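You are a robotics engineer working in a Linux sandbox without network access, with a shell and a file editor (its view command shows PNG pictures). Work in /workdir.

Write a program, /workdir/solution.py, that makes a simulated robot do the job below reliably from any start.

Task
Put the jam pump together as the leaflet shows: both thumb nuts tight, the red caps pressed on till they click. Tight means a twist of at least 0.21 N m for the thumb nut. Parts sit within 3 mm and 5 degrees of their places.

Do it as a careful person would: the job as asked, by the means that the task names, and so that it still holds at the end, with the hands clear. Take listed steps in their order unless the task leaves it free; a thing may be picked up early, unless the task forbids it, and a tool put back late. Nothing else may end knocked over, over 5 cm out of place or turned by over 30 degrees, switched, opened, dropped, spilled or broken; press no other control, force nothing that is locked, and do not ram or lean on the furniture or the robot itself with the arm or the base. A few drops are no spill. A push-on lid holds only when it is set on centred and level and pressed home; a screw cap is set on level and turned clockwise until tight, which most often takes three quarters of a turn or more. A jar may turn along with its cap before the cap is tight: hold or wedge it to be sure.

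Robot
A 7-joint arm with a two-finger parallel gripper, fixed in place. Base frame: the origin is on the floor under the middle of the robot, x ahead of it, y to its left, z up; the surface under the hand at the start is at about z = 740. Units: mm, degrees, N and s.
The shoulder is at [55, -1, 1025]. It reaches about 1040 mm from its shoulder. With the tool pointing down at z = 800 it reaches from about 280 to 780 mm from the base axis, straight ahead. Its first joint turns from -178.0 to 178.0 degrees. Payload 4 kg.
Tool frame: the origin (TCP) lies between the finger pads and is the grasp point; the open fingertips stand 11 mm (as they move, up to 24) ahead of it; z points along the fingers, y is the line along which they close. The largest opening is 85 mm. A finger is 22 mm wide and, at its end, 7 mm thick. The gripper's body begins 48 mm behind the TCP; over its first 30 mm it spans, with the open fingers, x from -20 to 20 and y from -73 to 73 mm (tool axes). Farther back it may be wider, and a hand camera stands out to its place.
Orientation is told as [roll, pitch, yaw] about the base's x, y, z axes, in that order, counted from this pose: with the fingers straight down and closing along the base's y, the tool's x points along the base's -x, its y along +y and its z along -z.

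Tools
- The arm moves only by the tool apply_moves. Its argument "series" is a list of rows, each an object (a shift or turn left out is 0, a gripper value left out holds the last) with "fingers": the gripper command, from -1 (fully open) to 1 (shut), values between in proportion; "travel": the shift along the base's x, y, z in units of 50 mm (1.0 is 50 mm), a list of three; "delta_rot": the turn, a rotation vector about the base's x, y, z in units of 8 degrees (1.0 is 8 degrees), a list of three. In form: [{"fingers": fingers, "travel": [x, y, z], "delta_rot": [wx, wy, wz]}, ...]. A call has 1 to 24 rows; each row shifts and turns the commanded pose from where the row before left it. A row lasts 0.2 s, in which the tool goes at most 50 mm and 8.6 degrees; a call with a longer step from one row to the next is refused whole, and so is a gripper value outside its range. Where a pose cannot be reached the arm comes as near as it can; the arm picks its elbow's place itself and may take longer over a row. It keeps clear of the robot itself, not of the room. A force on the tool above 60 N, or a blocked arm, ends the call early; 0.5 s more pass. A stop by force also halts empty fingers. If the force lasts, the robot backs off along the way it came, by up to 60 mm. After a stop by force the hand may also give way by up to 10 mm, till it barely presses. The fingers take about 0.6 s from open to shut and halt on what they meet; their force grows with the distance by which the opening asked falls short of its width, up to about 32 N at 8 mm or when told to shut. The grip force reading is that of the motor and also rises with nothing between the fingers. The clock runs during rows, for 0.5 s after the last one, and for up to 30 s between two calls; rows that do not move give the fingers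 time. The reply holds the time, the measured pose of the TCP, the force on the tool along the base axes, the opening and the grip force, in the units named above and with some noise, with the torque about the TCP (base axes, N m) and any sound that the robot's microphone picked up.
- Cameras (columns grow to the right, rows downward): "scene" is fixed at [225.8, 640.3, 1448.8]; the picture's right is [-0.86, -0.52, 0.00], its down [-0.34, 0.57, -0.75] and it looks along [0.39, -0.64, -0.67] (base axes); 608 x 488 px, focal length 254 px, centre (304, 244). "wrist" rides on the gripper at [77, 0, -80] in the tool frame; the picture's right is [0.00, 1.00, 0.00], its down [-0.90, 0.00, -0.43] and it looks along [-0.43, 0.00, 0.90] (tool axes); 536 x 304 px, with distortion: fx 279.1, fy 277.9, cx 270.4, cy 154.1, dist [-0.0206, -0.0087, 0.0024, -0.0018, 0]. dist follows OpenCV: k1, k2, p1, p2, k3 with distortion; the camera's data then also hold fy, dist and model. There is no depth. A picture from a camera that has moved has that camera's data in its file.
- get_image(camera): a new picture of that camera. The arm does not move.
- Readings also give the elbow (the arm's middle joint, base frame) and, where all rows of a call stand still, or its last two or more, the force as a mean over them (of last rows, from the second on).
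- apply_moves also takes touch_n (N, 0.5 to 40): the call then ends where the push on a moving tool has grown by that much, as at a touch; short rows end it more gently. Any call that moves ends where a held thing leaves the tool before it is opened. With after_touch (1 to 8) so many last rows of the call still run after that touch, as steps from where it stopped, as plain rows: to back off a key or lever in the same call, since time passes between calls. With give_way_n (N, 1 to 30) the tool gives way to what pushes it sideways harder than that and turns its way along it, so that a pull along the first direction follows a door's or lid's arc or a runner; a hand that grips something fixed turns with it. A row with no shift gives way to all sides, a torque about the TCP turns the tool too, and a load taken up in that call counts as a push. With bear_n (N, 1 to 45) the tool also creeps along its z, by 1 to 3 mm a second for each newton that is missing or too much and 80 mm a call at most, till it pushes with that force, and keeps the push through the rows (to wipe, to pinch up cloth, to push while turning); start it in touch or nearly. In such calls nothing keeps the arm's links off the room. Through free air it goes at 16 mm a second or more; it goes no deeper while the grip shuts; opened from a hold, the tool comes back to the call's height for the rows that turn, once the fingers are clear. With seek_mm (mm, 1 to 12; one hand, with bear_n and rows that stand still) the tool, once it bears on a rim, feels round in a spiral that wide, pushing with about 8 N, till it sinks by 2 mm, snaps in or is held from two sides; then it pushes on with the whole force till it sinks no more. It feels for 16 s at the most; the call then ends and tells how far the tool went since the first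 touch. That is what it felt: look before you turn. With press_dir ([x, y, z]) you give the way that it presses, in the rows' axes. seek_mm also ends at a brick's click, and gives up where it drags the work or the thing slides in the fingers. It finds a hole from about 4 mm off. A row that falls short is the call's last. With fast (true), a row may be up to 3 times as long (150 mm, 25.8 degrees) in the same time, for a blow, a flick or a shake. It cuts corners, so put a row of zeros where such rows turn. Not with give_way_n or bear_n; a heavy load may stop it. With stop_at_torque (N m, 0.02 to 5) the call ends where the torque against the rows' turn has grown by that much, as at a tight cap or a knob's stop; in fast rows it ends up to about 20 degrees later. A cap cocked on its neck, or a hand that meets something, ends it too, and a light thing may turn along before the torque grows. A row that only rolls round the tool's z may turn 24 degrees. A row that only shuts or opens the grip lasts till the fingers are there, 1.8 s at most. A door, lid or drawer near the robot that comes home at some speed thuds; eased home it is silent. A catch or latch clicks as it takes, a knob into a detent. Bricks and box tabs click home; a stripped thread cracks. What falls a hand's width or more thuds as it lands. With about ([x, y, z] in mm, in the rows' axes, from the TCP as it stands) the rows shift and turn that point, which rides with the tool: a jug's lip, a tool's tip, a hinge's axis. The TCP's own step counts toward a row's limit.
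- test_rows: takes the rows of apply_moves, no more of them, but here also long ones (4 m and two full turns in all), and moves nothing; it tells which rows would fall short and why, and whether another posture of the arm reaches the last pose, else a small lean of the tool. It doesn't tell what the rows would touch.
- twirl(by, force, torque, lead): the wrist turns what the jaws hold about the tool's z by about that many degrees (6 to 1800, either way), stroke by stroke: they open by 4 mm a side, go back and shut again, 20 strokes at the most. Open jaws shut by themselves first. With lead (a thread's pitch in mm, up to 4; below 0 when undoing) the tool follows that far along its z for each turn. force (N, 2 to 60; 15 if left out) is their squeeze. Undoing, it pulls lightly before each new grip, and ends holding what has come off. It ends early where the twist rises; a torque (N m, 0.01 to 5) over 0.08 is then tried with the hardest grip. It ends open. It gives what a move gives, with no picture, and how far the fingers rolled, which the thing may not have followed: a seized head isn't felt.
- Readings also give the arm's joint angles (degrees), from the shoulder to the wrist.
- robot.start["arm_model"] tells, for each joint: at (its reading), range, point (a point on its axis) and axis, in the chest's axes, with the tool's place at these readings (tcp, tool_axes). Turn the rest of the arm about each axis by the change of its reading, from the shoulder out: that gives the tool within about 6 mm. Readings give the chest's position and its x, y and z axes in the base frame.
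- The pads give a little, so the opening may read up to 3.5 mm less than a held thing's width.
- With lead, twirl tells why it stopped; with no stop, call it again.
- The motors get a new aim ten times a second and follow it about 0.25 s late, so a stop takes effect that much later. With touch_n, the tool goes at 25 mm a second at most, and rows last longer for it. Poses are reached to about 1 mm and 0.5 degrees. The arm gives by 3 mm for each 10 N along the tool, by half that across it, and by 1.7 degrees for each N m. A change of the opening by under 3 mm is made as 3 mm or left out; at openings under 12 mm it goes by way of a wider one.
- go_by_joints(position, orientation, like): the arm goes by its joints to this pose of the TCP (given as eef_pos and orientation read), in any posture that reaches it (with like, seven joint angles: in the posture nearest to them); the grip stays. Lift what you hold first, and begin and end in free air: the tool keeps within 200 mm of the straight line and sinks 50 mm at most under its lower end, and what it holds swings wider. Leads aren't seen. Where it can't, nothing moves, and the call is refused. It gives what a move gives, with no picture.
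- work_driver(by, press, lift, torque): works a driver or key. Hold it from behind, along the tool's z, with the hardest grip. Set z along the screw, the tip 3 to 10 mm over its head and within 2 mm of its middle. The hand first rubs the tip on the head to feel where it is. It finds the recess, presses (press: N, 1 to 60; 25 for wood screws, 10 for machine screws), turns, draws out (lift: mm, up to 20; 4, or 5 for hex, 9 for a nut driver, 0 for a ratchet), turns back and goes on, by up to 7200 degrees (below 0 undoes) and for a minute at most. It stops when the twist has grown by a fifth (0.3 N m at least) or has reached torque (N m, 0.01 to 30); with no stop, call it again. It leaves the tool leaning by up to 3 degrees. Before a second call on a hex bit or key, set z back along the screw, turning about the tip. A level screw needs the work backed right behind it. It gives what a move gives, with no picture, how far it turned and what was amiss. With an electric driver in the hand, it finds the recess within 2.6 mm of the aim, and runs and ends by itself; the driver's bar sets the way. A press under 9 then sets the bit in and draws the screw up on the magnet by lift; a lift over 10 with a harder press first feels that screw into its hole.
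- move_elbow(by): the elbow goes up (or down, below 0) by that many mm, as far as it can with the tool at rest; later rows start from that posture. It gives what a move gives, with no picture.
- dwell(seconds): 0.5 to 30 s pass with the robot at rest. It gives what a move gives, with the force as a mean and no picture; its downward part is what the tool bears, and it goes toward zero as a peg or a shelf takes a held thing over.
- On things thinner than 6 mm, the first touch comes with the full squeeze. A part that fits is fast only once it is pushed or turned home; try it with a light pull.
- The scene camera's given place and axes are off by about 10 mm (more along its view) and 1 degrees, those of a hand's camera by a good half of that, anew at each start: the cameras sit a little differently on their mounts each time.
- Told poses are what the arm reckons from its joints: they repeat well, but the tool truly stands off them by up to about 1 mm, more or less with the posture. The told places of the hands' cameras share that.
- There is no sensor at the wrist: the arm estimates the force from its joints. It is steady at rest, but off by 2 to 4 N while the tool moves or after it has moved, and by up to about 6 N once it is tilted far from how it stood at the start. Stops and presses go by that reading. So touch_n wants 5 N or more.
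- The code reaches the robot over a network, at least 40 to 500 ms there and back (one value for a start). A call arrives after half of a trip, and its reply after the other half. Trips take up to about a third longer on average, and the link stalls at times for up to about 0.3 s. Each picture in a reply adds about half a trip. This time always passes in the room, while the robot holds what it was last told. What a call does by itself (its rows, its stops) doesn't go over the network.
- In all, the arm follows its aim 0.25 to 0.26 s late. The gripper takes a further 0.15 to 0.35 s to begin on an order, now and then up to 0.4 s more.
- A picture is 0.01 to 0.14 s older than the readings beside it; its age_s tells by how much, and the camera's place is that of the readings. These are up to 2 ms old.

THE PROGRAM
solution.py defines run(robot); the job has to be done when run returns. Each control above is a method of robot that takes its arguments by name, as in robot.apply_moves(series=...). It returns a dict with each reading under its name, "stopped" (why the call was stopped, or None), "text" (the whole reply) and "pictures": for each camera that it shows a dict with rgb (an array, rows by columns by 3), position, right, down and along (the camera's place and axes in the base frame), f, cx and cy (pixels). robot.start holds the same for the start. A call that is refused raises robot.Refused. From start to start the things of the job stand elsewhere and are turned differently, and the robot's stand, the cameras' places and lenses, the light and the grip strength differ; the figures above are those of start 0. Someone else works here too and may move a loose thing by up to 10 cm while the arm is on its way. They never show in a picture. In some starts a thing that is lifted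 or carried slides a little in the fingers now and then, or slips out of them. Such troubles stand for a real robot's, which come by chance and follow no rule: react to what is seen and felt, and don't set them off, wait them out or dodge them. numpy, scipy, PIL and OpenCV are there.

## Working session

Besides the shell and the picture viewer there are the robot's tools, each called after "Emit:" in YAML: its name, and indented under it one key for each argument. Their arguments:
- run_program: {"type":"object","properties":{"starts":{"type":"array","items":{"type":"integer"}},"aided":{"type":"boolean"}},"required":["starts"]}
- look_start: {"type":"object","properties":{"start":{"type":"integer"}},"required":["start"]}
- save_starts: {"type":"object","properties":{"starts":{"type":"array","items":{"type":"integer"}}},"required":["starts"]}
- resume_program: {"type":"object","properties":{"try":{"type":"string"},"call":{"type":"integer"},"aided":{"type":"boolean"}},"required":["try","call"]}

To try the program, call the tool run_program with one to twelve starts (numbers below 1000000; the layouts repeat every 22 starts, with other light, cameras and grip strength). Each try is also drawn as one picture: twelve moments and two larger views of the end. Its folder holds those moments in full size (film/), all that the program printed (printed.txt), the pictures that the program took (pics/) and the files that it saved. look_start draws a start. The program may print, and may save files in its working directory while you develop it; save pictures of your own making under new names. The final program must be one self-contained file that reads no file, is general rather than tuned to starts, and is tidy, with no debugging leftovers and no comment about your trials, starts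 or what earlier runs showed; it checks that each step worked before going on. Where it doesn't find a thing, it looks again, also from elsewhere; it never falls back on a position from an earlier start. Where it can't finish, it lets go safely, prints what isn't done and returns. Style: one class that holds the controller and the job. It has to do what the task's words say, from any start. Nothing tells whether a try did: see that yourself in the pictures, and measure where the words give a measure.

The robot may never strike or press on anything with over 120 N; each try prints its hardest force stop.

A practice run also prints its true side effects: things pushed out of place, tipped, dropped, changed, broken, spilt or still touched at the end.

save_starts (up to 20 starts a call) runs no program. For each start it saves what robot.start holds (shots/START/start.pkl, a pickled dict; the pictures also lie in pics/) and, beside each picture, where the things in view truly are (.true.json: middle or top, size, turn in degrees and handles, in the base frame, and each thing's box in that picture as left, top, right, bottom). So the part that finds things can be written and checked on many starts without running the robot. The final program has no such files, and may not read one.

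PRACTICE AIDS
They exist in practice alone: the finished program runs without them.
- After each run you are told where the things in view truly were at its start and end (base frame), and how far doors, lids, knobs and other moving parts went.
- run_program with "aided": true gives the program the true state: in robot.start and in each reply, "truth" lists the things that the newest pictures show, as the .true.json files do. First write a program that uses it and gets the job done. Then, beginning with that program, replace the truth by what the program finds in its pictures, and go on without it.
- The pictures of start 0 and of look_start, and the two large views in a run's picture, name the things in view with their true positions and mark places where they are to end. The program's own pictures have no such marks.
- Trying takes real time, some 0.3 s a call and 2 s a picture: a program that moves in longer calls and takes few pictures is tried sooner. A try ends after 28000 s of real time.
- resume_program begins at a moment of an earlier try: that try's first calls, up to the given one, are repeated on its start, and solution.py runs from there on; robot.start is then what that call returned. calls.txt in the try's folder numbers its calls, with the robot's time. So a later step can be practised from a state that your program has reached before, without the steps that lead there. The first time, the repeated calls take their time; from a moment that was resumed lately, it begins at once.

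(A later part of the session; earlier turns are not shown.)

```bash
cd /workdir; cat src/50_survey.py
```

```text
    # ------------------------------------------------------------ looking

    def look(self):
        """Takes a picture with the hand camera."""
        picture = self.command("get_image", camera="wrist")["pictures"]["wrist"]
        self.tool = pose(self.tool[:3, 3], camera_pose(picture)[:3, :3] @ self.told_mount[:3, :3].T)
        view = new_view(picture, self.tool @ self.mount)
        self.balance = table_balance(view.rgb) if self.balance is None else self.balance
        view.rgb *= self.balance
        view.tool, view.fingers = self.tool, [new_thing("fingers", self.tool, finger_shape(self.gap))]
        return view

    def look_at(self, target, distance, side=0.0, lean=0.0):
        self.travel(self.viewpoint(np.asarray(target, float), distance, side, lean))
        return self.look()

    def find_station(self):
        """Finds the blue seat plate; its frame, with y away from the robot, tells where the kit is."""
        picture = self.robot.start["pictures"]["scene"]
        scene = new_view(picture, camera_pose(picture))
        scene.rgb *= table_balance(scene.rgb)
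        blue = sorted(patches(scene, colour_mask(scene, "blue"), self.table + 24, 5), key=lambda p: -p.area)
        arms = [p.middle - self.shoulder for p in blue if 30 < p.width < 110 and p.length < 300]
        hints = [heading(arm) for arm in arms if 350 < norm(arm[:2]) < 850][:1]
        for bearing in hints + [heading(self.tool[:3, 3] - self.shoulder), 0, -45, -90, 45, 90]:
            R = turn(Z, bearing) @ turn(Y, -30) @ turn(Z, 180) @ FINGERS_DOWN
            self.go_by_joints(pose(np.r_[self.shoulder[:2], self.table + 360] + turn(Z, bearing) @ X * 480, R))
            self.set_opening(0)
            self.balance = None
            view = self.look()
            for patch in patches(view, colour_mask(view, "blue"), self.table + 24):
                if 200 < patch.length < 260 and 42 < patch.width < 75:
                    R = turn(Z, patch.heading)
                    R = R if R[:, 1] @ (patch.middle - self.shoulder) > 0 else turn(Z, 180) @ R
                    self.station = pose(np.r_[patch.middle[:2], self.table], R)
                    return view
        raise RuntimeError("the pump kit was not found")

    def calibrate(self, things, views, reaches=(5, 5, 4, 3, 3, 2, 1.5), height_spread=2.0, pads=True):
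        """Fits the camera's mount, the table's height and the places of things on it to the pictures.
        Once the mount is roughly known, the shut pads in the pictures pin it down near the TCP.
        """
        spread = np.r_[6, 6, 6, np.radians((0.7, 0.7, 0.7)), height_spread, np.tile((20, 20, 0.2), len(things))]
        for reach in reaches:
            stiffness, pull = np.diag(spread ** -2.0), np.zeros(len(spread))
            for view in views:
                for i, thing in enumerate(things + [new_thing("shut pads", view.tool)] * pads):
                    points, offsets, weights, gains = match_edges(view, thing, self.things, reach)
                    J, own = np.zeros((len(points), len(spread))), gains @ view.T[:3, :3]
                    J[:, :6] = np.c_[-own, -np.cross(to_local(view.T, points), own)]
                    if i < len(things):
                        spins = np.cross(points - thing.T[:3, 3], gains)[:, 2]
                        J[:, 6], J[:, 7 + 3 * i:10 + 3 * i] = gains[:, 2], np.c_[gains[:, :2], spins]
                    stiffness, pull = stiffness + J.T @ (J * weights[:, None]), pull + J.T @ (weights * offsets)
            step = np.linalg.solve(stiffness, pull)
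            self.mount, self.table = self.mount @ nudged(np.eye(4), step[:6]), self.table + step[6]
            for thing, (x, y, spin) in zip(things, step[7:].reshape(-1, 3)):
                thing.T = nudged(thing.T, np.array([x, y, step[6], 0, 0, spin]))
            for view in views:
                view.T = view.tool @ self.mount

    def find_fixture(self, kind, views, near, reach, R=np.eye(3)):
        """Finds a thing that stands on the table about in line with the kit, within reach of a place in it."""
        evidences = [evidence(view, kind, self.things, self.table) for view in views]
        shifts, found = grid(reach, 5), []
        for spin in np.arange(-21, 22, 3):
            thing = new_thing(kind, self.station @ pose((*near, 0), turn(Z, spin) @ R))
            quality = support(thing, evidences, shifts, sharp=False)
            thing.T, thing.quality = shifted(thing.T, shifts[quality.argmax()]), quality.max()
            found.append(thing)
        thing = max(found, key=lambda t: t.quality)
        fit(thing, views, self.things, ON_LEVEL)
        self.things.append(thing)
        return thing

    def read_kit(self, views):
        seat = new_thing("seat plate", self.station @ pose(Z * 14))
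        self.things = [seat]
        self.calibrate([seat], views, (26, 18, 12, 8, 6, 4, 3, 2), pads=False)
        self.station = pose(np.r_[seat.T[:2, 3], self.table], seat.T[:3, :3])
        self.body = self.find_fixture("body", views[::2], (0, -100), 90)
        self.station = self.body.T @ pose(Y * 100)
        self.rack = self.find_fixture("rack", views[::2], (-250, -60), 130)
        self.calibrate([seat, self.rack, self.body], views)
        self.station = self.body.T @ pose(Y * 100)
        self.find_fixture("mat", views[:4], (250, -60), 130)
        self.find_fixture("rest", views[::2], (0, 45), 90)
        leaflet = self.find_fixture("leaflet", views, (0, 155), 110, turn(X, 64))
        self.things[-1] = new_thing("leaflet stand", leaflet.T)
        self.things += [new_thing("next station", self.station), new_thing("wall", self.station)]

    def overview(self):
        """Pictures of the whole station from above."""
        self.opening, views = 0, []
        for across, away, tilt in OVERVIEWS:
            R = self.station[:3, :3] @ turn(Z, 90) @ turn(Y, -tilt) @ turn(Z, 180) @ FINGERS_DOWN
            self.travel(self.raised(pose(to_world(self.station, (across, away, 400)) - R @ self.mount[:3, 3], R), 0))
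            views.append(self.look())
        return views

    def feel(self, point, leeway=7.0):
        """Touches a surface with the shut fingers. Gives how far it lies above a point."""
        self.opening = 0
        self.travel(self.pointing_down_at(point + Z * leeway, 0))
        left = self.advance(-Z * (leeway + 7), push=5, mm=2)
        height = self.tool[2, 3] - fingertip(0) - point[2]
        self.back_off(20)
        if left < 1.5:
            raise RuntimeError("nothing is felt where it should be")
        return height

    def feel_height(self, views):
        """Touches the top of the pump body and calibrates the camera again with the height that was felt."""
        error = self.feel(to_world(self.body.T, (25, 0, 46)))
        if abs(error) < 4:
            self.table += error
            for thing in self.things:
                thing.T = shifted(thing.T, Z * error)
            self.calibrate([*self.of_kind("seat plate"), self.rack, self.body], views, (2, 1.5, 1.5), 1e-3)
            self.station = self.body.T @ pose(Y * 100)

    def survey(self):
        """Finds the kit, calibrates the camera on it and finds the loose parts."""
        views = [self.find_station()]
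        self.things = [new_thing("leaflet", self.station @ pose(Y * 150, turn(X, 50))),
                       new_thing("kit", self.station, [box(1000, 600, 0, 140)]), new_thing("wall", self.station)]
        views += self.overview()
        for across, side, lean in ((-80, 180, 25), (0, 90, 15), (30, 0, 25)):
            target = to_world(self.station, (across, -30, 30))
            views.append(self.look_at(target, 295, heading(self.station[:3, 0]) + side, lean))
        self.read_kit(views)
        self.feel_height(views)
        self.find_parts(views)

    def relief(self, known):
        """A function that gives the height of the known things, or of the table, under shifted points."""
        top = SimpleNamespace(T=self.station @ pose(Z * 1e5, FINGERS_DOWN), f=np.full(2, 5e4),
                              c=np.array([320, 260]), size=np.array([640, 520]))
        rays, depth, _ = render(top, known, self.table)
        heights = top.T[2, 3] + rays[..., 2] * depth

        def under(points, shifts):
            cells = [np.round(project(top, at)).astype(int) @ (1, top.size[0]) for at in (points, points[0] + shifts)]
            return heights.take(cells[0] - cells[0][0] + cells[1][:, None], mode="clip")
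        return under

    def search(self, kind, views, wanted, known, near=None, reach=None):
        """Looks in the pictures for parts of a kind, everywhere or near a place. Gives the best ones first."""
        evidences = [evidence(view, kind, known, self.table) for view in views]
        under, span = self.relief(known), new_thing(kind, None).span
        if near is None:
            cues = np.vstack([e.cues for e in evidences])
            cues = cues[(np.abs(to_local(self.station, cues) - (0, -90, 0)) < (470, 340, 200)).all(1)]
            places = crowds(cues, 0.45 * span + 6, 6 + 2 * wanted if kind in COLOURS else int(4000 / span))
        else:
            places = [near]
        reach, found = reach or 0.35 * span + 14, []
        for stage, turns in enumerate(attitudes(kind)):
            pool = [g for place in places for g in guesses(kind, turns, place, reach, evidences, under)]
            floors = (self.table, self.table + BOARD) if stage < 2 else ()
            for _ in range(wanted + 2 if near is None else 1):
                if pool:
                    first = max(pool, key=lambda g: g.quality)
                    group = sorted((g for g in pool if overlap(g, first)), key=lambda g: -g.quality)
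                    pool = [g for g in pool if not overlap(g, first)]
                    fits = [f for g in group[:4 if near is None else 8] for f in refined(g, evidences, known, floors)]
                    for guess in rocked(max(fits, key=lambda f: f.quality)) if stage and span > 60 else ():
                        fits += refined(guess, evidences, known, ())
                    found += fits
            found.sort(key=lambda part: -part.quality)
            found = [part for i, part in enumerate(found) if not any(overlap(part, other) for other in found[:i])]
            clear = [part for part in found if part.quality > CLEARLY[kind] + 0.1]
            if near is None and len(clear) >= wanted:
                break
            if near is None and stage == 1:
                places = [p for p in places if all(norm((p - middle_of(part))[:2]) > 0.7 * span for part in clear)][:6]
        return found

    def of_kind(self, kind):
        return [thing for thing in self.things if thing.kind == kind]

    def all_but(self, part):
        return [thing for thing in self.things if thing is not part]

    def find_parts(self, views):
        self.things += [new_thing("piston", self.rack.T @ pose((x, CUP_ROW, BOARD))) for x in CUPS]
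        on_rest = to_world(self.of_kind("rest")[0].T, (0, 44, 19))
        self.things += self.search("clamp plate", views, 1, self.things, on_rest, 20)[:1]
        for kind, count in (("yoke bar", 1), ("check valve", 3), ("rod cap", 3), ("thumb nut", 2), ("cylinder", 3)):
            for part in self.search(kind, views, count, self.things)[:count + 3]:
                if len(self.of_kind(kind)) < count and part.quality > 0:
                    self.things.append(part)
                    if part.quality < CLEARLY[kind] + 0.12 and not self.inspect(part):
                        self.things.pop()

    def look_closely(self, part, count=2):
        """Pictures of a part from sides that are far apart and from which little hides it.
        A part with a bore that lies on its side is looked at from its ends.
        """
        place = middle_of(part)
        points = to_world(part.T, hull_of(part.kind))
        sides = heading(self.shoulder - place) + np.arange(0, 360, 30)
        lying = part.kind in BORES and abs(part.T[2, 2]) < 0.6
        lean = 42 if lying else 28
        ways = np.array([turn(Z, side) @ turn(Y, lean) @ Z for side in sides])
        merit = np.array([unhidden(place + 200 * way, points, self.all_but(part)).mean() for way in ways])
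        merit += 1.5 * lying * np.abs(ways @ part.T[:3, 2]) - np.abs(np.abs(wrap(sides - sides[0])) - 60) / 600
        views = []
        for _ in range(count):
            apart = np.abs(wrap(sides - heading((self.tool @ self.mount)[:3, 3] - place)))
            best = np.argmax(merit + np.minimum(apart, 110) / 150 if len(views) == count - 1 else merit - apart / 1500)
            views.append(self.look_at(place, 150 + 0.55 * part.span, sides[best], lean))
        return views

    def on_pump(self, part):
        return (np.abs(to_local(self.body.T, middle_of(part))[:2]) < (114, 20)).all() and abs(part.T[2, 2]) > 0.9

    def refits(self, part, views):
        """Fits of a part from where it is thought to be; one that is on the pump may hang there otherwise."""
        others = self.all_but(part)
        evidences = [evidence(view, part.kind, others, self.table) for view in views]
        found = list(refined(part, evidences, others, (bottom_of(part),) if part.level else ()))
        for guess in sorted(hanging(part, evidences), key=lambda g: -g.quality)[:3] if self.on_pump(part) else ():
            found += refined(guess, evidences, others, ())
        return found

    def inspect(self, part):
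        """Looks at a part from close by and fits it anew. Tells whether it is there."""
        views = self.look_closely(part)
        found = self.search(part.kind, views, 1, self.all_but(part), middle_of(part), 22) + self.refits(part, views)
        clear = [candidate for candidate in found if candidate.quality > CLEARLY[part.kind]]
        if clear:
            best = max(clear, key=lambda seen: seen.quality - 0.007 * norm(middle_of(seen) - middle_of(part)))
            part.T, part.level, part.quality = best.T, best.level, best.quality
        return bool(clear)

    def follow_rack(self):
        """Finds the rack anew and takes the pistons in it along. Tells whether it was found."""
        place, things = middle_of(self.rack), self.things
        views = [self.look_at(place, 340, heading(self.shoulder - place) + side, 20) for side in (-70, 70)]
        riders = [self.rack] + [piston for piston in self.of_kind("piston") if not piston.fitted]
        self.things = [thing for thing in things if all(thing is not rider for rider in riders)]
        seen = self.find_fixture("rack", views, to_local(self.station, place)[:2], 110)
        self.things, change = things, seen.T @ inv(self.rack.T)
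        for rider in riders if seen.quality > 0.7 else ():
            rider.T = change @ rider.T
        return seen.quality > 0.7

    def wider_looks(self, place):
        """Sets of pictures that show ever more: round a place, the whole station, and all of it from lower down."""
        self.opening = 0
        inward = heading(self.shoulder - place)
        yield [self.look_at(np.r_[place[:2], self.table + 20], 330, inward + side, 20) for side in (-90, 0, 90)]
        yield self.overview()
        spots = [(u, v, 20) for v, way in ((-250, 1), (-90, -1), (70, 1)) for u in range(-300 * way, 301 * way, 150 * way)]
        yield [self.look_at(to_world(self.station, spot), 270, inward + 120 * i, 12) for i, spot in enumerate(spots)]

    def locate(self, kind):
        """A loose part of this kind, just seen from close by. Where one has gone, it is searched for."""
        loose = [part for part in self.of_kind(kind) if not part.fitted]
        place = middle_of(self.body)
        if loose:
            part = min(loose, key=lambda p: norm(middle_of(p) - self.tool[:3, 3]) + 300 * max(p.tries - 1, 0) * (not p.lost))
            if not part.lost and (self.inspect(part) or kind == "piston" and self.follow_rack() and self.inspect(part)):
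                return part
            self.things, place = self.all_but(part), middle_of(part)
        for views in self.wider_looks(place):
            for part in self.search(kind, views, 1, self.things)[:3]:
                self.things.append(part)
                if part.quality > 0 and self.inspect(part):
                    return part
                self.things.pop()
        raise LookupError(f"no {kind} can be found")
```

```bash
cd /workdir; cat src/60_handle.py src/70_job.py
```

```text
    # ------------------------------------------------------------ planning a grasp

    def strain(self, poses, gap):
        """How awkward each tool pose is for the arm: infinite where it is out of reach or in the table."""
        flat, spheres = poses.reshape(-1, 4, 4), hand_spheres(gap)
        costs = np.full(len(flat), np.inf)
        usable = flat[:, 2, 2] < 0.1
        lowest = (flat[usable, 2, :3] @ spheres[:, :3].T - spheres[:, 3]).min(1) + flat[usable, 2, 3]
        usable[usable] = lowest > self.table + 1.2
        for shift in (np.eye(4), pose(-Z * 40)):
            if usable.any():
                usable[usable] = self.reachable(flat[usable] @ shift)
        if usable.any():
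            q = np.abs(self.posture(flat[usable])[0])
            limits = np.maximum([35 - q[:, 3], q[:, 4] - 80, q[:, 5] - 105, 25 - q[:, 5], q[:, 6] - 135], 0).sum(0)
            camera_low = np.maximum(-flat[usable, 2, 0] - 0.4, 0)
            costs[usable] = 0.04 * angle(flat[usable, :3, 2], -Z) + 0.08 * limits + 3 * camera_low
        return costs.reshape(poses.shape[:-2])

    def crowding(self, poses, costs, part, opening, rise):
        """The costs of tool poses, raised by how near the hand gets to things as it comes, grips and rises."""
        width, room = width_of(part.kind), np.where(np.isfinite(costs), 60.0, 0.0)
        for gap, back, up in ((width, 0, 0), (opening, 0, 0), (opening, 18, 0), (opening, 40, 0),
                              (width, 0, rise / 2), (width, 0, rise)):
            free = room > 0.7
            if free.any():
                moved = pose(Z * up) @ poses[free] @ pose(-Z * back)
                room[free] = np.minimum(room[free], self.hand_room(moved, gap, (part,))) * self.reachable(moved)
        return np.where(room > 0.7, costs + 0.6 * np.maximum(4.5 - room, 0) ** 2, np.inf)

    def plan(self, part, goals, drops, entry):
        """The best grasp that takes a part to one of the goals, or to one of the drops above it; None if none does."""
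        (grips, taken, spans, costs), width = grips_of(part.kind), width_of(part.kind)
        costs = costs + np.random.default_rng(part.tries).random(len(costs)) * min(2 * part.tries, 6)
        ends, drops = np.vstack([pose(Z * drop) @ goals for drop in drops]), np.repeat(drops, len(goals))
        takes, leaves = part.T @ symmetries_of(part.kind) @ taken[:, None], ends @ grips[:, None]
        take_costs, leave_costs = self.strain(takes, width), self.strain(leaves, width) + 0.5 * (drops - drops.min())
        bounds = costs + take_costs.min(1) + leave_costs.min(1)
        best, least = None, np.inf
        for i in np.argsort(bounds)[:600]:
            if bounds[i] >= least - 1:
                break
            leaving = self.crowding(leaves[i], leave_costs[i], part, width + 9, entry + 14)
            if costs[i] + take_costs[i].min() + leaving.min() >= least - 1:
                continue
            taking = self.crowding(takes[i], take_costs[i], part, spans[i] + 9, 25) + 0.2 * self.effort(takes[i])
            if spans[i] > width + 3:
                taking[self.part_room(part, pose(Z * 5) @ takes[i] @ inv(grips[i])) < 0] = np.inf
            a = taking.argmin()
            roll = self.posture(leaves[i])[0][:, 6] - self.posture(takes[i])[0][a, 6]
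            b = (leaving + np.abs(roll) / 200).argmin()
            if costs[i] + taking[a] + leaving[b] < least:
                least = costs[i] + taking[a] + leaving[b]
                best = SimpleNamespace(grasp=takes[i, a], span=spans[i], grip=inv(grips[i]), drop=drops[b],
                                       goal=shifted(ends[b], -Z * drops[b]), cost=least)
        return best

    def free_spots(self, part):
        """Two places on the table, well within reach, that have room for a part and the hand."""
        spots = to_world(self.station, list(product(range(-330, 391, 20), range(-310, -29, 20), [0])))
        room = self.clearance(spots + Z * 3, part.span / 2 + 25, (part,), table=False)
        costs = (0.03 * norm(spots - middle_of(part), axis=1) - room
                 + 0.2 * np.abs(norm((spots - self.shoulder)[:, :2], axis=1) - 480))
        first = spots[costs.argmin()]
        return first, spots[np.argmin(costs + 100 * (norm(spots - first, axis=1) < 120))]

    def spare_poses(self, part, tilt):
        """Poses in which a part, tilted by so many degrees, rests on free spots of the table."""
        ways, poses = (90, -90) if tilt % 180 else (0,) if is_round(part) else (90, 45, 135), []
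        for spot, way in product(self.free_spots(part), ways):
            there = new_thing(part.kind, pose(R=turn(Z, heading(spot - self.shoulder) + way) @ turn(Y, tilt)))
            there.T[:3, 3] = spot - np.r_[middle_of(there)[:2], bottom_of(there)]
            poses += list(there.T @ spins_of(part.kind)[::12 if tilt % 180 else 1])
        return np.array(poses)

    def plan_detour(self, part):
        """A grasp that sets a part on a free spot of the table, as nearly upright as one grasp allows."""
        for tilt in (0, 90, 180) if is_round(part) else (0,):
            plan = self.plan(part, self.spare_poses(part, tilt), (0,), 0)
            if plan:
                return plan
        return None

    # ------------------------------------------------------------ handling

    def sighted(self, part):
        """Looks whether a part is still under the hand. Gives the small shift with which it shows from here."""
        shifts = grid(4, 0.5)
        quality = support(part, [evidence(self.look(), part.kind, self.all_but(part), self.table)], shifts)
        quality -= 0.03 * norm(shifts, axis=1)
        if quality.max() < 0.02 - 0.07 * part.tries:
            raise RuntimeError("the part is no longer where it was")
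        return shifts[quality.argmax()]

    def pick(self, part, plan):
        width = width_of(part.kind)
        way_in = [plan.grasp @ pose(-Z * back) for back in (40, 18, 0)]
        self.opening = opening = max((min(plan.span + extra, WIDEST) for extra in (20, 14, 9)),
                                     key=lambda gap: min(self.hand_room(way_in, gap, (part,)).min(), 3))
        part.tries += 1
        self.travel(way_in[0])
        shift = self.sighted(part)
        if norm(shift) > 0.8:
            plan.grasp = shifted(plan.grasp, shift)
            self.move(shifted(self.aim, shift))
        if self.advance(plan.grasp[:3, 2] * 40) > 2.5:
            self.back_off()
            raise RuntimeError("the fingers met something on their way in")
        self.settle(plan.grasp, Z * fingertip(width), mm=0.8)
        self.set_opening(0)
        if not width - 4 < self.gap < width + 2.5:
            self.set_opening(opening)
            self.back_off()
            raise RuntimeError("the fingers did not close on the part")
        pivot, closing = self.pad_point(), self.tool[:3, 1]
        part.T = pose(pivot, turn_between(plan.grasp[:3, 1], closing)) @ pose(-pivot) @ plan.grasp @ plan.grip
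        part.grip = inv(self.tool) @ shifted(part.T, closing * (closing @ (pivot - part.T[:3, 3])))
        self.measure_grip(part, self.look(), along=2, down=0, swing=2 * (part.span > 100 and not part.level))
        self.held = part
        self.lift(part)

    def lift(self, part):
        """Raises the held part a little; one that is on the pump is levelled and drawn up until it is clear."""
        part.T = self.tool @ part.grip
        goal, pivot = shifted(self.aim, Z * 25), pose(self.pad_point())
        if self.on_pump(part):
            goal = pose(Z * 25) @ pivot @ pose(R=turn_between(part.T[:3, 2] * part.T[2, 2], Z)) @ inv(pivot) @ self.aim
            higher = np.array([shifted(goal, Z * up) for up in range(0, 101, 10)])
            goals = goal, higher[(self.part_room(part, higher @ part.grip) > 3).argmax()]
        else:
            goals = goal,
        for goal in goals:
            if self.ease(goal, push=18) > 12:
                self.let_go()
                raise RuntimeError("the part is stuck")

    def pad_point(self):
        """About where the pads hold a part."""
        return to_world(self.tool, Z * (fingertip(self.gap) - 6))

    def measure_grip(self, part, view, along, down, swing):
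        """Finds how a part sits between the pads, given about how far it may have slid and swung there."""
        closing, pivot, before = self.tool[:3, 1], self.pad_point(), self.tool @ part.grip
        level = unit(np.cross(closing, Z))
        seen = evidence(view, part.kind, [], self.table)
        seen.doubt -= seen.doubt.min()
        slides = np.array(list(product(np.arange(-4 * along, 4 * along + 0.1, 0.5), np.arange(0, 3 * down + 0.1, 0.5))))
        shifts, doubts = slides @ (level, -Z), np.abs(slides) @ (0.02 / np.maximum((along, down), 0.1))
        found = []
        for degrees in np.arange(-4 * swing, 4 * swing + 0.1, 2):
            part.T = pose(pivot, turn(closing, degrees)) @ pose(-pivot) @ before
            quality = support(part, [seen], shifts, sharp=False) - doubts - 0.01 * abs(degrees)
            found.append((quality.max(), shifted(part.T, shifts[quality.argmax()])))
        part.T = max(found, key=lambda pair: pair[0])[1]
        ways = freedom((level * along / 4, closing * 0.3, Z * down / 6), (closing * swing * part.span / 500,))
        fit(part, [view], [], ways, (4, 3, 3, 2, 1.5), pivot)
        part.grip = inv(self.tool) @ part.T

    def look_at_grip(self, part):
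        """Takes a picture and finds from it how the part is held by now."""
        view = self.look()
        self.measure_grip(part, view, along=0.5, down=max(part.height / 14, 2.5), swing=5 * (part.span > 100))
        return view

    def carry(self, part, goal):
        """Takes the held part to a pose in free air and looks at how it is held there."""
        self.travel(goal @ inv(part.grip))
        return self.look_at_grip(part)

    def let_go(self):
        part, self.held = self.held, None
        part.T = self.tool @ part.grip
        self.set_opening(self.gap + 9)
        self.back_off()

    def set_down(self, part, goal):
        self.carry(part, shifted(goal, Z * 25))
        self.move(shifted(goal, Z * 20) @ inv(part.grip))
        self.advance(-Z * 21, push=5, mm=3)
        self.let_go()
        part.level = False

    def drag_out(self, part):
        """Sets the shut fingertips on a part that cannot be gripped and draws it to where there is more room."""
        part.tries += 1
        top = np.r_[middle_of(part)[:2], to_world(part.T, hull_of(part.kind))[:, 2].max()]
        room = np.array([self.part_room(part, [shifted(part.T, way * mm + Z) for way in RING], table=False)
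                         for mm in (5, 15, 25, 35)])
        merit = np.minimum(room, 15).sum(0) + 20 * np.minimum(room.min(0), 0) + 12 * RING @ unit(self.shoulder - top)
        way = RING[merit.argmax()]
        poses = np.array([pose(top, turn(np.cross(Z, side), lean) @ turn(Z, spin) @ FINGERS_DOWN)
                          for side in RING for lean in range(0, 51, 10) for spin in range(0, 360, 15)])
        poses = poses @ pose(-Z * fingertip(0))
        room = np.min([self.hand_room(pose(shift) @ poses, 0, (part,)) for shift in (Z * 2, Z * 15, way * 35)], 0)
        costs = np.where(room < 0, np.inf, self.strain(poses, 0) + 8 * np.abs(poses[:, 2, 0]) - 2 * np.minimum(room, 4))
        if costs.min() == np.inf:
            raise RuntimeError("the part cannot be reached where it is")
        self.opening = 0
        above = shifted(poses[costs.argmin()], Z * 15)
        self.travel(above @ pose(-Z * 40))
        self.advance(above[:3, 2] * 40)
        self.advance(-Z * 17, push=5, mm=2)
        self.move(shifted(self.aim, -Z * 1.5))
        self.move(shifted(self.aim, way * 35), mm=4, touch_n=15)
        self.back_off()
        part.T, part.level = shifted(part.T, way * 20), False

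    def move_aside(self, part):
        """Takes a part to a free spot. Where a loose neighbour leaves no room for the fingers, that goes first."""
        plan = self.plan_detour(part)
        hull = to_world(part.T, hull_of(part.kind))
        for other in self.all_but(part):
            if not plan and is_loose(other) and distance_to(other.shape, to_local(other.T, hull)).min() < 35:
                other.lost = not self.inspect(other)
                plan = self.plan_detour(part)
                if not plan and not other.lost:
                    plan = self.plan_detour(other)
                    part = other if plan else part
        if plan:
            self.pick(part, plan)
            self.set_down(part, plan.goal)
            part.tries -= 1
        else:
            self.drag_out(part)

    def put_away(self):
        """Sets whatever the hand holds down on a free spot, as nearly upright as the way it is held allows."""
        part = self.held
        part.T = self.tool @ part.grip
        for tilt in (0, 90, 180, 20, 45, 135) if is_round(part) else (0, 10, -10, 25, -25):
            goals = self.spare_poses(part, tilt)
            poses = goals @ inv(part.grip)
            costs = self.crowding(poses, self.strain(poses, self.gap), part, self.gap + 9, 25)
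            if costs.min() < np.inf:
                return self.set_down(part, goals[np.argmin(costs + 0.2 * self.effort(poses))])
        raise RuntimeError("the part cannot be set down")

    # ------------------------------------------------------------ the job

    def lower(self, part, step, drop):
        """Slides the held part down from 4 mm over its entry. Tells whether it got deep enough to be let go.
        A plate with one end on a ledge tips in the fingers unfelt, so it is wiggled past each and looked at.
        """
        home = shifted(self.aim, -Z * (step.entry + 4))
        for ledge in step.ledges:
            self.ease(shifted(home, Z * (ledge - 1.5)))
            self.wiggle(-Z, 2.2)
            left = self.ease(shifted(home, Z * (ledge - 6.5)))
            self.look_at_grip(part)
            if left > 4 or abs(angle(part.T[:3, 0], Z) - 90) > 2:
                return False
        return self.ease(shifted(home, Z * drop)) < step.sinks

    def insert(self, part, step, slot, plan):
        """Lines the held part up over its place and slides it in, trying a little to each side if it catches."""
        guide = min((thing for thing in self.of_kind(step.guide) if thing.fitted or thing is self.body),
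                    key=lambda thing: norm(thing.T[:2, 3] - slot[:2, 3]))
        along = 0 if is_round(guide) else to_local(self.body.T, slot[:3, 3])[0]
        goal = plan.goal
        for offset in [0 * X] + [turn(Z, 130 * i) @ slot[:3, 0] * (1.2 + 0.3 * i) for i in range(3)]:
            view = self.carry(part, shifted(goal, Z * (step.entry + 14)))
            seen = new_thing(guide.kind, guide.T)
            fit(seen, [view], self.all_but(guide), freedom((0.3 * X, 0.3 * Y), (0.05 * Z,)), (2.5, 1.5, 1.5))
            goal = pose(np.r_[to_world(seen.T, X * along)[:2], goal[2, 3]], goal[:3, :3])
            above = shifted(goal, offset + Z * (step.entry + 4)) @ inv(part.grip)
            lowest = shifted(above, Z * (plan.drop - step.entry - 4))
            if not self.reachable([above])[0] or self.hand_room([lowest], self.gap)[0] < -2.5:
                raise RuntimeError("the part has shifted too far in the fingers")
            self.settle(above, part.grip[:3, 3], degrees=2 if is_round(part) else 0.25)
            if self.lower(part, step, plan.drop):
                self.let_go()
                expect_at(part, pose(np.r_[goal[:2, 3], slot[2, 3]], slot[:3, :3]))
                return
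            self.lift(part)
        raise RuntimeError("the part does not go in")

    def screw(self, nut, degrees):
        """Turns a nut down its stud by so many degrees. Tells whether it got tight before that, which
        three strokes in a row have to show, since the arm's estimate of the twist is rough.
        """
        width, stroke = width_of(nut.kind), degrees / np.ceil(degrees / 280)
        grasp = pose(nut.T[:3, 3] + Z * (8 + fingertip(width)), FINGERS_DOWN)
        grasp = grasp @ pose(R=turn(Z, self.posture(grasp[None])[0][0, 6] - stroke / 2))
        self.opening = width + 11
        self.travel(shifted(grasp, Z * 30))
        self.settle(shifted(grasp, Z * 16))
        if self.advance(-Z * 16) > 2.5:
            self.back_off()
            raise RuntimeError("the fingers do not get round the nut")
        refusals = 0
        for _ in range(24):
            self.set_opening(0)
            twist = float(np.clip(0.012 * self.reply["gripper_force"], TIGHT + 0.05, 2 * TIGHT))
            by, pace = (60, 8) if refusals else (min(stroke, degrees), 20)
            rolled = self.roll(by, PITCH, pace, stop_at_torque=twist)
            refusals = refusals + 1 if self.reply["stopped"] else 0
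            degrees -= rolled
            nut.T = shifted(nut.T, -Z * rolled * PITCH / 360)
            self.set_opening(width + 11)
            if refusals == 3 or degrees < 5 and not refusals:
                break
            self.roll(-rolled)
        self.back_off()
        return refusals == 3

    def run_down(self, nut, slot):
        """Turns a nut until it is felt to stand just over the clamp plate."""
        for _ in range(4):
            height = self.feel(to_world(slot, Z * nut.height), THREAD + 4)
            nut.T[2, 3] = slot[2, 3] + height
            if -3 < height < 1.4:
                return
            if height > 0:
                self.screw(nut, (min(height, THREAD) - 0.8) / PITCH * 360)
        raise RuntimeError("the nut does not run down its stud")

    def tighten_nuts(self):
        """Tightens the nuts in turn, since one alone would lever the clamp plate up. Tells whether both are tight."""
        nuts = sorted(self.of_kind("thumb nut"), key=lambda nut: norm(nut.T[:3, 3] - self.tool[:3, 3]))
        tight = []
        while len(tight) < 8 and tight[-3:] != [True] * 3:
            nut = nuts[len(tight) % 2]
            nut.T[2, 3] = top_of(self.of_kind("clamp plate")[0]) + 0.5
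            tight.append(self.screw(nut, 270 if tight else 150))
        return all(tight[-3:])

    def press(self, cap):
        """Presses on a cap with the shut fingers until it has clicked and is firmly home."""
        self.opening = 0
        above = self.pointing_down_at(to_world(cap.T, Z * (cap.height + 7)), 0)
        self.travel(shifted(above, Z * 15))
        self.settle(above, mm=1)
        self.advance(-Z * 12, push=6, mm=1.5)
        for _ in range(10):
            self.move(shifted(self.aim, -Z * 2.5), mm=1.3, rest=2)
            if self.force[2] > (24 if self.clicked else 38):
                break
        self.back_off(50)
        if not self.clicked:
            raise RuntimeError("the cap did not click")

    def sits_at(self, part, slot):
        """Whether a part, as last seen, is in its place; nuts and caps may still have some way down to go."""
        tilt = angle(part.T[:3, 2], Z)
        tilt = min(tilt, 180 - tilt) if len(part.shape) == 1 else tilt
        miss = middle_of(part) - to_world(slot, Z * part.height / 2)
        miss[2] -= np.clip(miss[2], 0, {"thumb nut": THREAD, "rod cap": 2.5}.get(part.kind, 0))
        return norm(miss) < 3 and tilt < 1.5 + 220 / part.span

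    def check(self, part, slot):
        """Looks whether a part that was just fitted is in its place. A piston hardly shows there, but can be felt."""
        best = max(self.refits(part, [self.look(), *self.look_closely(part, 1)]), key=lambda seen: seen.quality)
        part.quality = best.quality
        if best.quality > 0.5 * CLEARLY[part.kind] and self.sits_at(best, slot):
            part.T = best.T
        elif part.kind != "piston" or abs(self.feel(to_world(slot, Z * part.height))) > 2.5:
            raise RuntimeError("the part is not seen in its place")

    def too_near(self, part):
        """Whether a loose part is in the way of the growing pump, or would be shut in by it."""
        pump = new_thing("pump", self.body.T, [box(230, 56, 44, 150), box(130, 28, 44, 180)])
        room = distance_to(pump.shape, to_local(pump.T, to_world(part.T, hull_of(part.kind)))).min()
        self.things.append(pump)
        shut_in = room < 70 and part.kind in ("thumb nut", "yoke bar", "rod cap") and not self.plan_detour(part)
        self.things.pop()
        return room < 2 or shut_in

    def clear_round_pump(self):
        """Moves one part that is too near the body to a free spot. Tells whether there was none."""
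        for part in list(self.things):
            if is_loose(part) and part.tries < 2 and self.too_near(part):
                part.lost = not self.inspect(part)
                if not part.lost:
                    self.move_aside(part)
                return False
        return True

    def attempt(self, step, slot):
        """Takes a part one move nearer to its place. Tells whether it is there now."""
        fallen = [part for part in self.of_kind(step.kind) if part.lost and norm(part.T[:2, 3] - slot[:2, 3]) < 8]
        part = expect_at(fallen[0], slot) if fallen else self.locate(step.kind)
        if not self.sits_at(part, slot):
            plan = self.plan(part, slot @ spins_of(step.kind), step.drops, step.entry)
            if not plan:
                self.move_aside(part)
                return False
            self.pick(part, plan)
            self.insert(part, step, slot, plan)
        self.check(part, slot)
        if step.kind == "thumb nut":
            self.run_down(part, slot)
        if step.kind == "rod cap":
            self.press(part)
        part.fitted = True
        return True

    def persist(self, kind, action):
        """Repeats an action until it tells that it is done."""
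        for _ in range(12):
            if self.reply["t"] > TIME_LIMIT:
                break
            try:
                if self.held:
                    self.put_away()
                self.straighten_arm()
                if action():
                    return
            except RuntimeError as trouble:
                print(f"{kind}: {trouble}")
        raise RuntimeError(f"a {kind} could not be fitted")

    def withdraw(self):
        """Lets go of anything that is held and takes the hand well away from the pump."""
        try:
            if self.held:
                self.put_away()
            self.travel(self.raised(self.aim, self.table + 330))
        except RuntimeError as trouble:
            print(f"The hand could not withdraw: {trouble}")

    def run(self):
        undone = [(step, x) for step in STEPS for x in step.places]
        try:
            self.survey()
            self.persist("loose part", self.clear_round_pump)
            while undone:
                (step, x), self.clicked = undone[0], False
                self.persist(step.kind, lambda: self.attempt(step, self.body.T @ pose((x, 0, step.z))))
                if step.kind == "thumb nut" and x == step.places[-1]:
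                    self.persist(step.kind, self.tighten_nuts)
                undone.pop(0)
        except (RuntimeError, LookupError) as trouble:
            print(f"Stopped: {trouble}. Not done: {', '.join(step.kind for step, _ in undone)}.")
        else:
            print("The jam pump is together, the nuts are tight and the caps have clicked.")
        self.withdraw()


def run(robot):
    JamPumpJob(robot).run()
```

```bash
cd /workdir; tail -60 runs/022_start110/log.txt | cut -c1-220; cat runs/022_start110/printed.txt | tail -5
```

```text
[367 809s p101]   . apply 4 {'touch_n': 8.0} [60.5, -481.0, 769.3] [-0.2, 0.2, 30.1] F [ 0.6 -1.4  2.1] T [0.17, 0.08, 0.05] gap 49.6 0.0 q3 26.0 q7 -35.4 
[368 810s p101]   . apply 1  [60.4, -481.2, 769.8] [-0.2, 0.2, 30.1] F [ 0.65 -1.29  2.05] T [0.15, 0.09, 0.04] gap 49.6 0.1 q3 26.0 q7 -35.3 
[369 811s p101]   . apply 1  [59.3, -480.8, 768.9] [-0.2, 0.2, 30.1] F [ 1.1 -0.7  1.6] T [0.13, 0.16, 0.07] gap 49.6 0.0 q3 25.9 q7 -35.2 
[370 813s p101]   . apply 1  [60.1, -481.5, 768.7] [0.1, 0.1, 30.1] F [ 0.38 -0.79  1.38] T [0.0, 0.18, 0.1] gap 29.5 34.8 q3 26.1 q7 -35.5 
[371 813s p102]   . pic
[371 813s p102] GRIP 0 d [-0.86 -0.14 -0.  ] rot [-0. -0.  0.] q [0.14] 
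[372 816s p102]   . apply 5 {'touch_n': 18} [59.9, -481.0, 794.1] [0.1, 0.1, 30.1] F [0.6 0.  0.4] T [-0.1, 0.15, 0.05] gap 29.5 34.8 q3 27.7 q7 -36.7 
[373 819s p102]   . apply 14  [306.9, -483.9, 944.2] [0.2, 0.2, 56.6] F [-0.2  0.3  1.8] T [-0.15, 0.1, 0.02] gap 0.0 25.9 q3 26.4 q7 -48.1 {'heard': 'thud', 'stopped in row 12': 'the held thing left the tool; the comman
[373 819s p102] TROUBLE the part slipped out of the fingers
[373 819s p102] ATTEMPT thumb nut
[374 823s p102]   . apply 12  [347.5, -417.2, 977.9] [19.6, 13.8, 141.1] F [-0.4 -0.8  1.5] T [0.04, -0.04, 0.06] gap 0.0 25.8 q3 16.7 q7 -4.4 
[375 823s p103]   . pic
[376 825s p103]   . apply 5  [241.1, -360.8, 960.8] [1.3, 30.0, 120.6] F [-0.3  0.7  1.6] T [-0.05, 0.03, 0.04] gap 0.0 25.9 q3 16.1 q7 12.1 
[377 825s p104]   . pic
[378 828s p104]   . apply 6  [237.3, -476.4, 979.8] [-18.1, 11.2, 85.0] F [ 1.3 -0.6  2.1] T [0.08, 0.21, 0.05] gap 0.0 25.7 q3 17.2 q7 4.0 
[379 828s p105]   . pic
[379 828s p105]   search 
[380 832s p105]   . apply 8  [257.5, -652.8, 1032.6] [-0.3, 27.1, 135.0] F [-0.2  0.   2.7] T [0.1, 0.13, 0.05] gap 0.0 26.2 q3 7.7 q7 45.1 
[381 832s p106]   . pic
[382 835s p106]   . apply 7  [110.0, -477.8, 1040.4] [-0.1, 17.1, 135.1] F [ 0.  -1.2  1.9] T [0.11, 0.07, -0.03] gap 0.0 25.7 q3 11.0 q7 56.2 
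[383 835s p107]   . pic
[384 838s p107]   . apply 8  [277.1, -276.5, 1042.6] [0.3, 15.0, 135.3] F [0.7 0.3 2.6] T [-0.04, 0.17, 0.02] gap 0.0 26.2 q3 -2.2 q7 10.6 
[385 838s p108]   . pic
[386 841s p108]   . apply 8  [477.3, -108.6, 1039.9] [0.1, 16.9, 135.4] F [ 0.8 -0.3  2.2] T [-0.04, 0.17, 0.13] gap 0.0 26.3 q3 -25.2 q7 -47.8 
[387 841s p109]   . pic
[388 844s p109]   . apply 7  [667.2, -270.6, 1031.8] [0.1, 26.9, 135.1] F [-0.4  0.5  2. ] T [-0.07, 0.08, 0.1] gap 0.0 26.5 q3 -19.1 q7 -41.1 
[389 844s p110]   . pic
[389 844s p110]   search 
[390 848s p110]   . apply 9  [435.4, -71.4, 930.4] [12.2, 12.6, -162.6] F [1.  0.  1.9] T [0.0, 0.33, 0.17] gap 0.0 25.9 q3 -39.1 q7 -3.1 
[391 848s p111]   . pic
[392 852s p111]   . apply 11  [366.0, -186.6, 927.9] [-11.3, 15.5, 116.4] F [ 1.2 -1.   1.9] T [0.11, 0.34, 0.08] gap 0.0 25.9 q3 -22.5 q7 -30.8 
[393 852s p112]   . pic
[394 854s p112]   . apply 5  [305.4, -272.1, 930.1] [7.9, 11.8, 137.4] F [1.  0.1 2.2] T [0.13, 0.24, 0.11] gap 0.0 26.3 q3 -20.6 q7 -18.7 
[395 854s p113]   . pic
[396 857s p113]   . apply 7  [178.3, -312.7, 922.0] [-5.7, 20.8, 88.5] F [0.4 0.6 2.7] T [-0.05, 0.15, 0.07] gap 0.0 26.0 q3 -5.8 q7 -33.7 
[397 857s p114]   . pic
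[398 860s p114]   . apply 6  [80.5, -501.8, 931.3] [-4.0, 9.6, 74.0] F [-0.3 -0.1  1.4] T [0.0, 0.11, 0.09] gap 0.0 25.9 q3 -1.5 q7 -17.3 
[399 860s p115]   . pic
[400 863s p115]   . apply 7  [216.6, -590.4, 927.4] [10.4, 14.0, 123.0] F [-1.1 -1.5  2.1] T [0.13, -0.08, 0.11] gap 0.0 26.2 q3 -9.3 q7 2.9 
[401 863s p116]   . pic
[402 866s p116]   . apply 5  [260.9, -434.4, 920.4] [0.9, 22.0, 120.5] F [ 0.9 -0.9  2.1] T [0.09, 0.26, 0.07] gap 0.0 26.1 q3 -14.3 q7 -1.8 
[403 866s p117]   . pic
[404 868s p117]   . apply 4  [362.6, -390.9, 939.0] [-10.7, 4.5, 118.7] F [0.5 1.1 2.1] T [-0.21, 0.26, 0.07] gap 0.0 26.1 q3 -21.5 q7 -6.2 
[405 868s p118]   . pic
[406 872s p118]   . apply 10  [513.9, -298.0, 931.8] [2.5, 9.2, 165.7] F [ 0.5 -0.6  2.8] T [-0.02, 0.16, 0.13] gap 0.0 25.9 q3 -27.3 q7 4.3 
[407 872s p119]   . pic
[408 875s p119]   . apply 5  [549.5, -183.9, 930.6] [12.2, 12.1, -162.6] F [ 0.4 -0.8  2.3] T [0.11, 0.14, 0.13] gap 0.0 26.3 q3 -31.6 q7 11.6 
[409 875s p120]   . pic
[410 878s p120]   . apply 8  [683.1, -322.4, 923.0] [-13.0, 21.3, 145.3] F [-0.8  0.6  2.9] T [-0.22, 0.16, 0.01] gap 0.0 26.2 q3 -27.3 q7 -7.9 
[411 878s p121]   . pic
[412 881s p121]   . apply 4  [631.7, -400.3, 931.7] [5.4, 10.1, 151.4] F [0.2 0.  0.5] T [-0.11, 0.16, 0.08] gap 0.0 26.0 q3 -17.5 q7 -4.0 
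[413 881s p122]   . pic
[414 883s p122]   . apply 5  [467.5, -450.8, 921.0] [3.8, 21.4, 136.2] F [-0.8  0.2  0.7] T [-0.09, -0.04, 0.18] gap 0.0 26.1 q3 -15.5 q7 -13.3 
[415 883s p123]   . pic
[416 886s p123]   . apply 6  [390.9, -621.0, 929.0] [-9.1, 12.9, 102.3] F [0.7 0.2 1.1] T [-0.02, 0.23, 0.0] gap 0.0 26.2 q3 -14.4 q7 -16.4 
[417 886s p124]   . pic
[418 889s p124]   . apply 5  [329.3, -703.9, 927.1] [10.1, 14.0, 123.0] F [0.5 0.9 2.3] T [-0.11, 0.12, 0.12] gap 0.0 26.2 q3 -9.5 q7 2.9 
[419 889s p125]   . pic
[419 889s p125]   search 
[420 893s p125]   . apply 5  [320.1, -682.0, 1069.9] [10.1, 14.1, 123.0] F [ 0.4 -1.   3.1] T [0.1, 0.03, 0.09] gap 0.0 26.0 q3 -8.5 q7 8.5 
thumb nut: the part slipped out of the fingers
Stopped: no thumb nut can be found. Not done: thumb nut, yoke bar, rod cap, rod cap, rod cap.
real 1326 cpu 123 pics 125 {'go_by_joints': 12, 'apply_moves': 818, 'get_image': 174} 15:31:55
```

View /workdir/runs/022_start110/film.png

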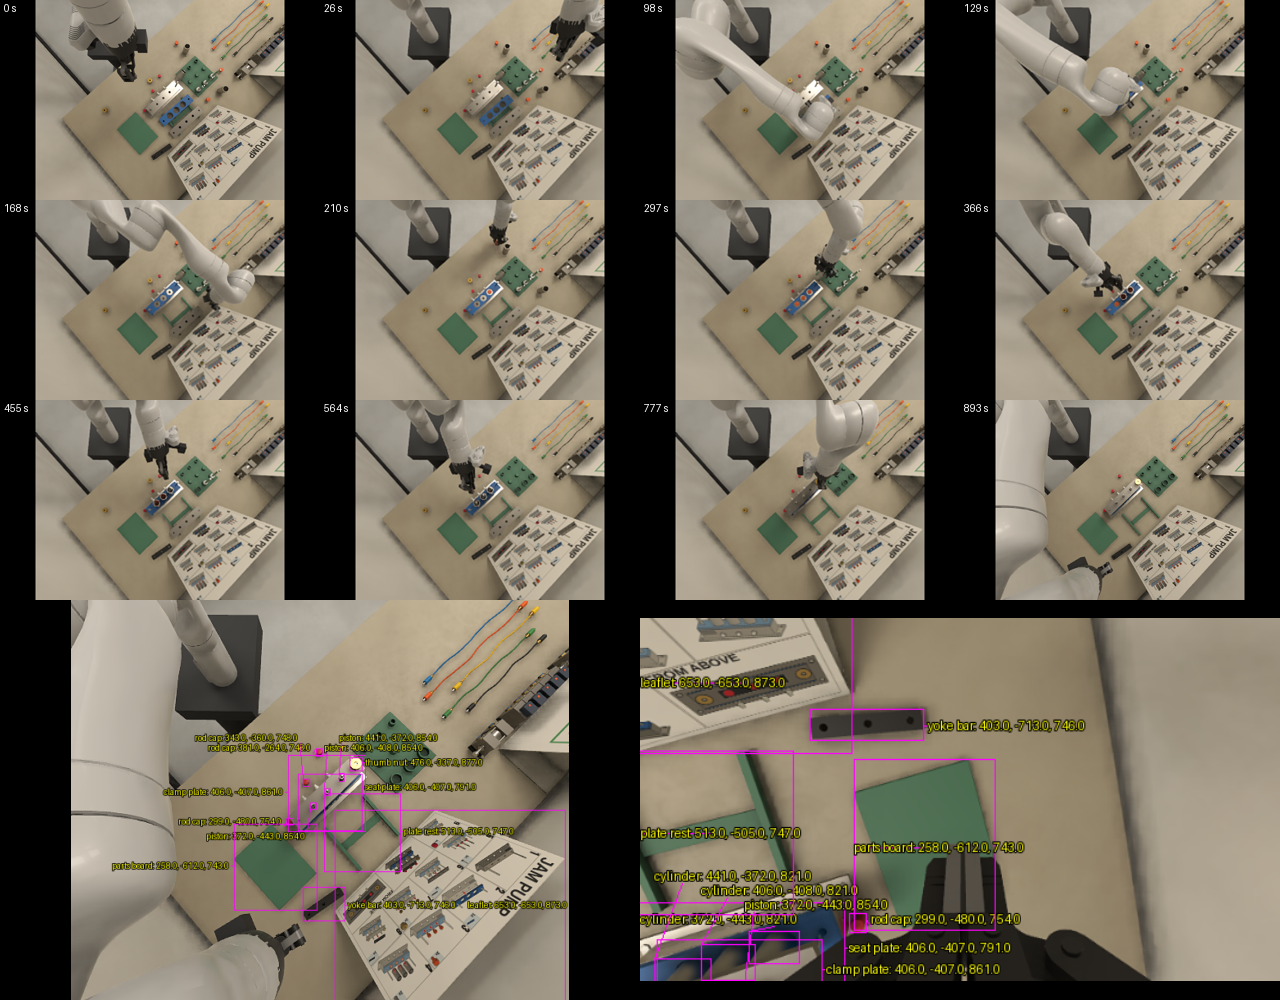

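```bash
cd /workdir; cat /tmp/v.py; grep -n "\[373 " runs/022_start110/log.txt | head -3; sed -n 370,376p runs/022_start110/calls.txt; ls runs/022_start110/film; python3 /tmp/v.py 022_start110 "[102,103,104,105,106,107]" 1.2
```

```text
exec(open('/workdir/dev/off.py').read())
j=job_for(sys.argv[1]); ims=[]
for i in eval(sys.argv[2]):
    v=getview(j,i,True); ims.append(label(overlay(v,j.things if len(sys.argv)>4 else [],float(sys.argv[3]) if len(sys.argv)>3 else 1.5),i))
mont(ims,2 if len(ims)>1 else 1)
529:[373 819s p102]   . apply 14  [306.9, -483.9, 944.2] [0.2, 0.2, 56.6] F [-0.2  0.3  1.8] T [-0.15, 0.1, 0.02] gap 0.0 25.9 q3 26.4 q7 -48.1 {'heard': 'thud', 'stopped in row 12': 'the held thing left the tool; the commanded pose is now the measured one'}
530:[373 819s p102] TROUBLE the part slipped out of the fingers
531:[373 819s p102] ATTEMPT thumb nut
370 813.2 s apply_moves
371 813.6 s get_image
372 815.9 s apply_moves
373 819.2 s apply_moves
374 822.6 s apply_moves
375 823.0 s get_image
376 825.4 s apply_moves
00_0s.png
01_26s.png
02_98s.png
03_129s.png
04_168s.png
05_210s.png
06_297s.png
07_366s.png
08_455s.png
09_564s.png
10_777s.png
11_893s.png
```

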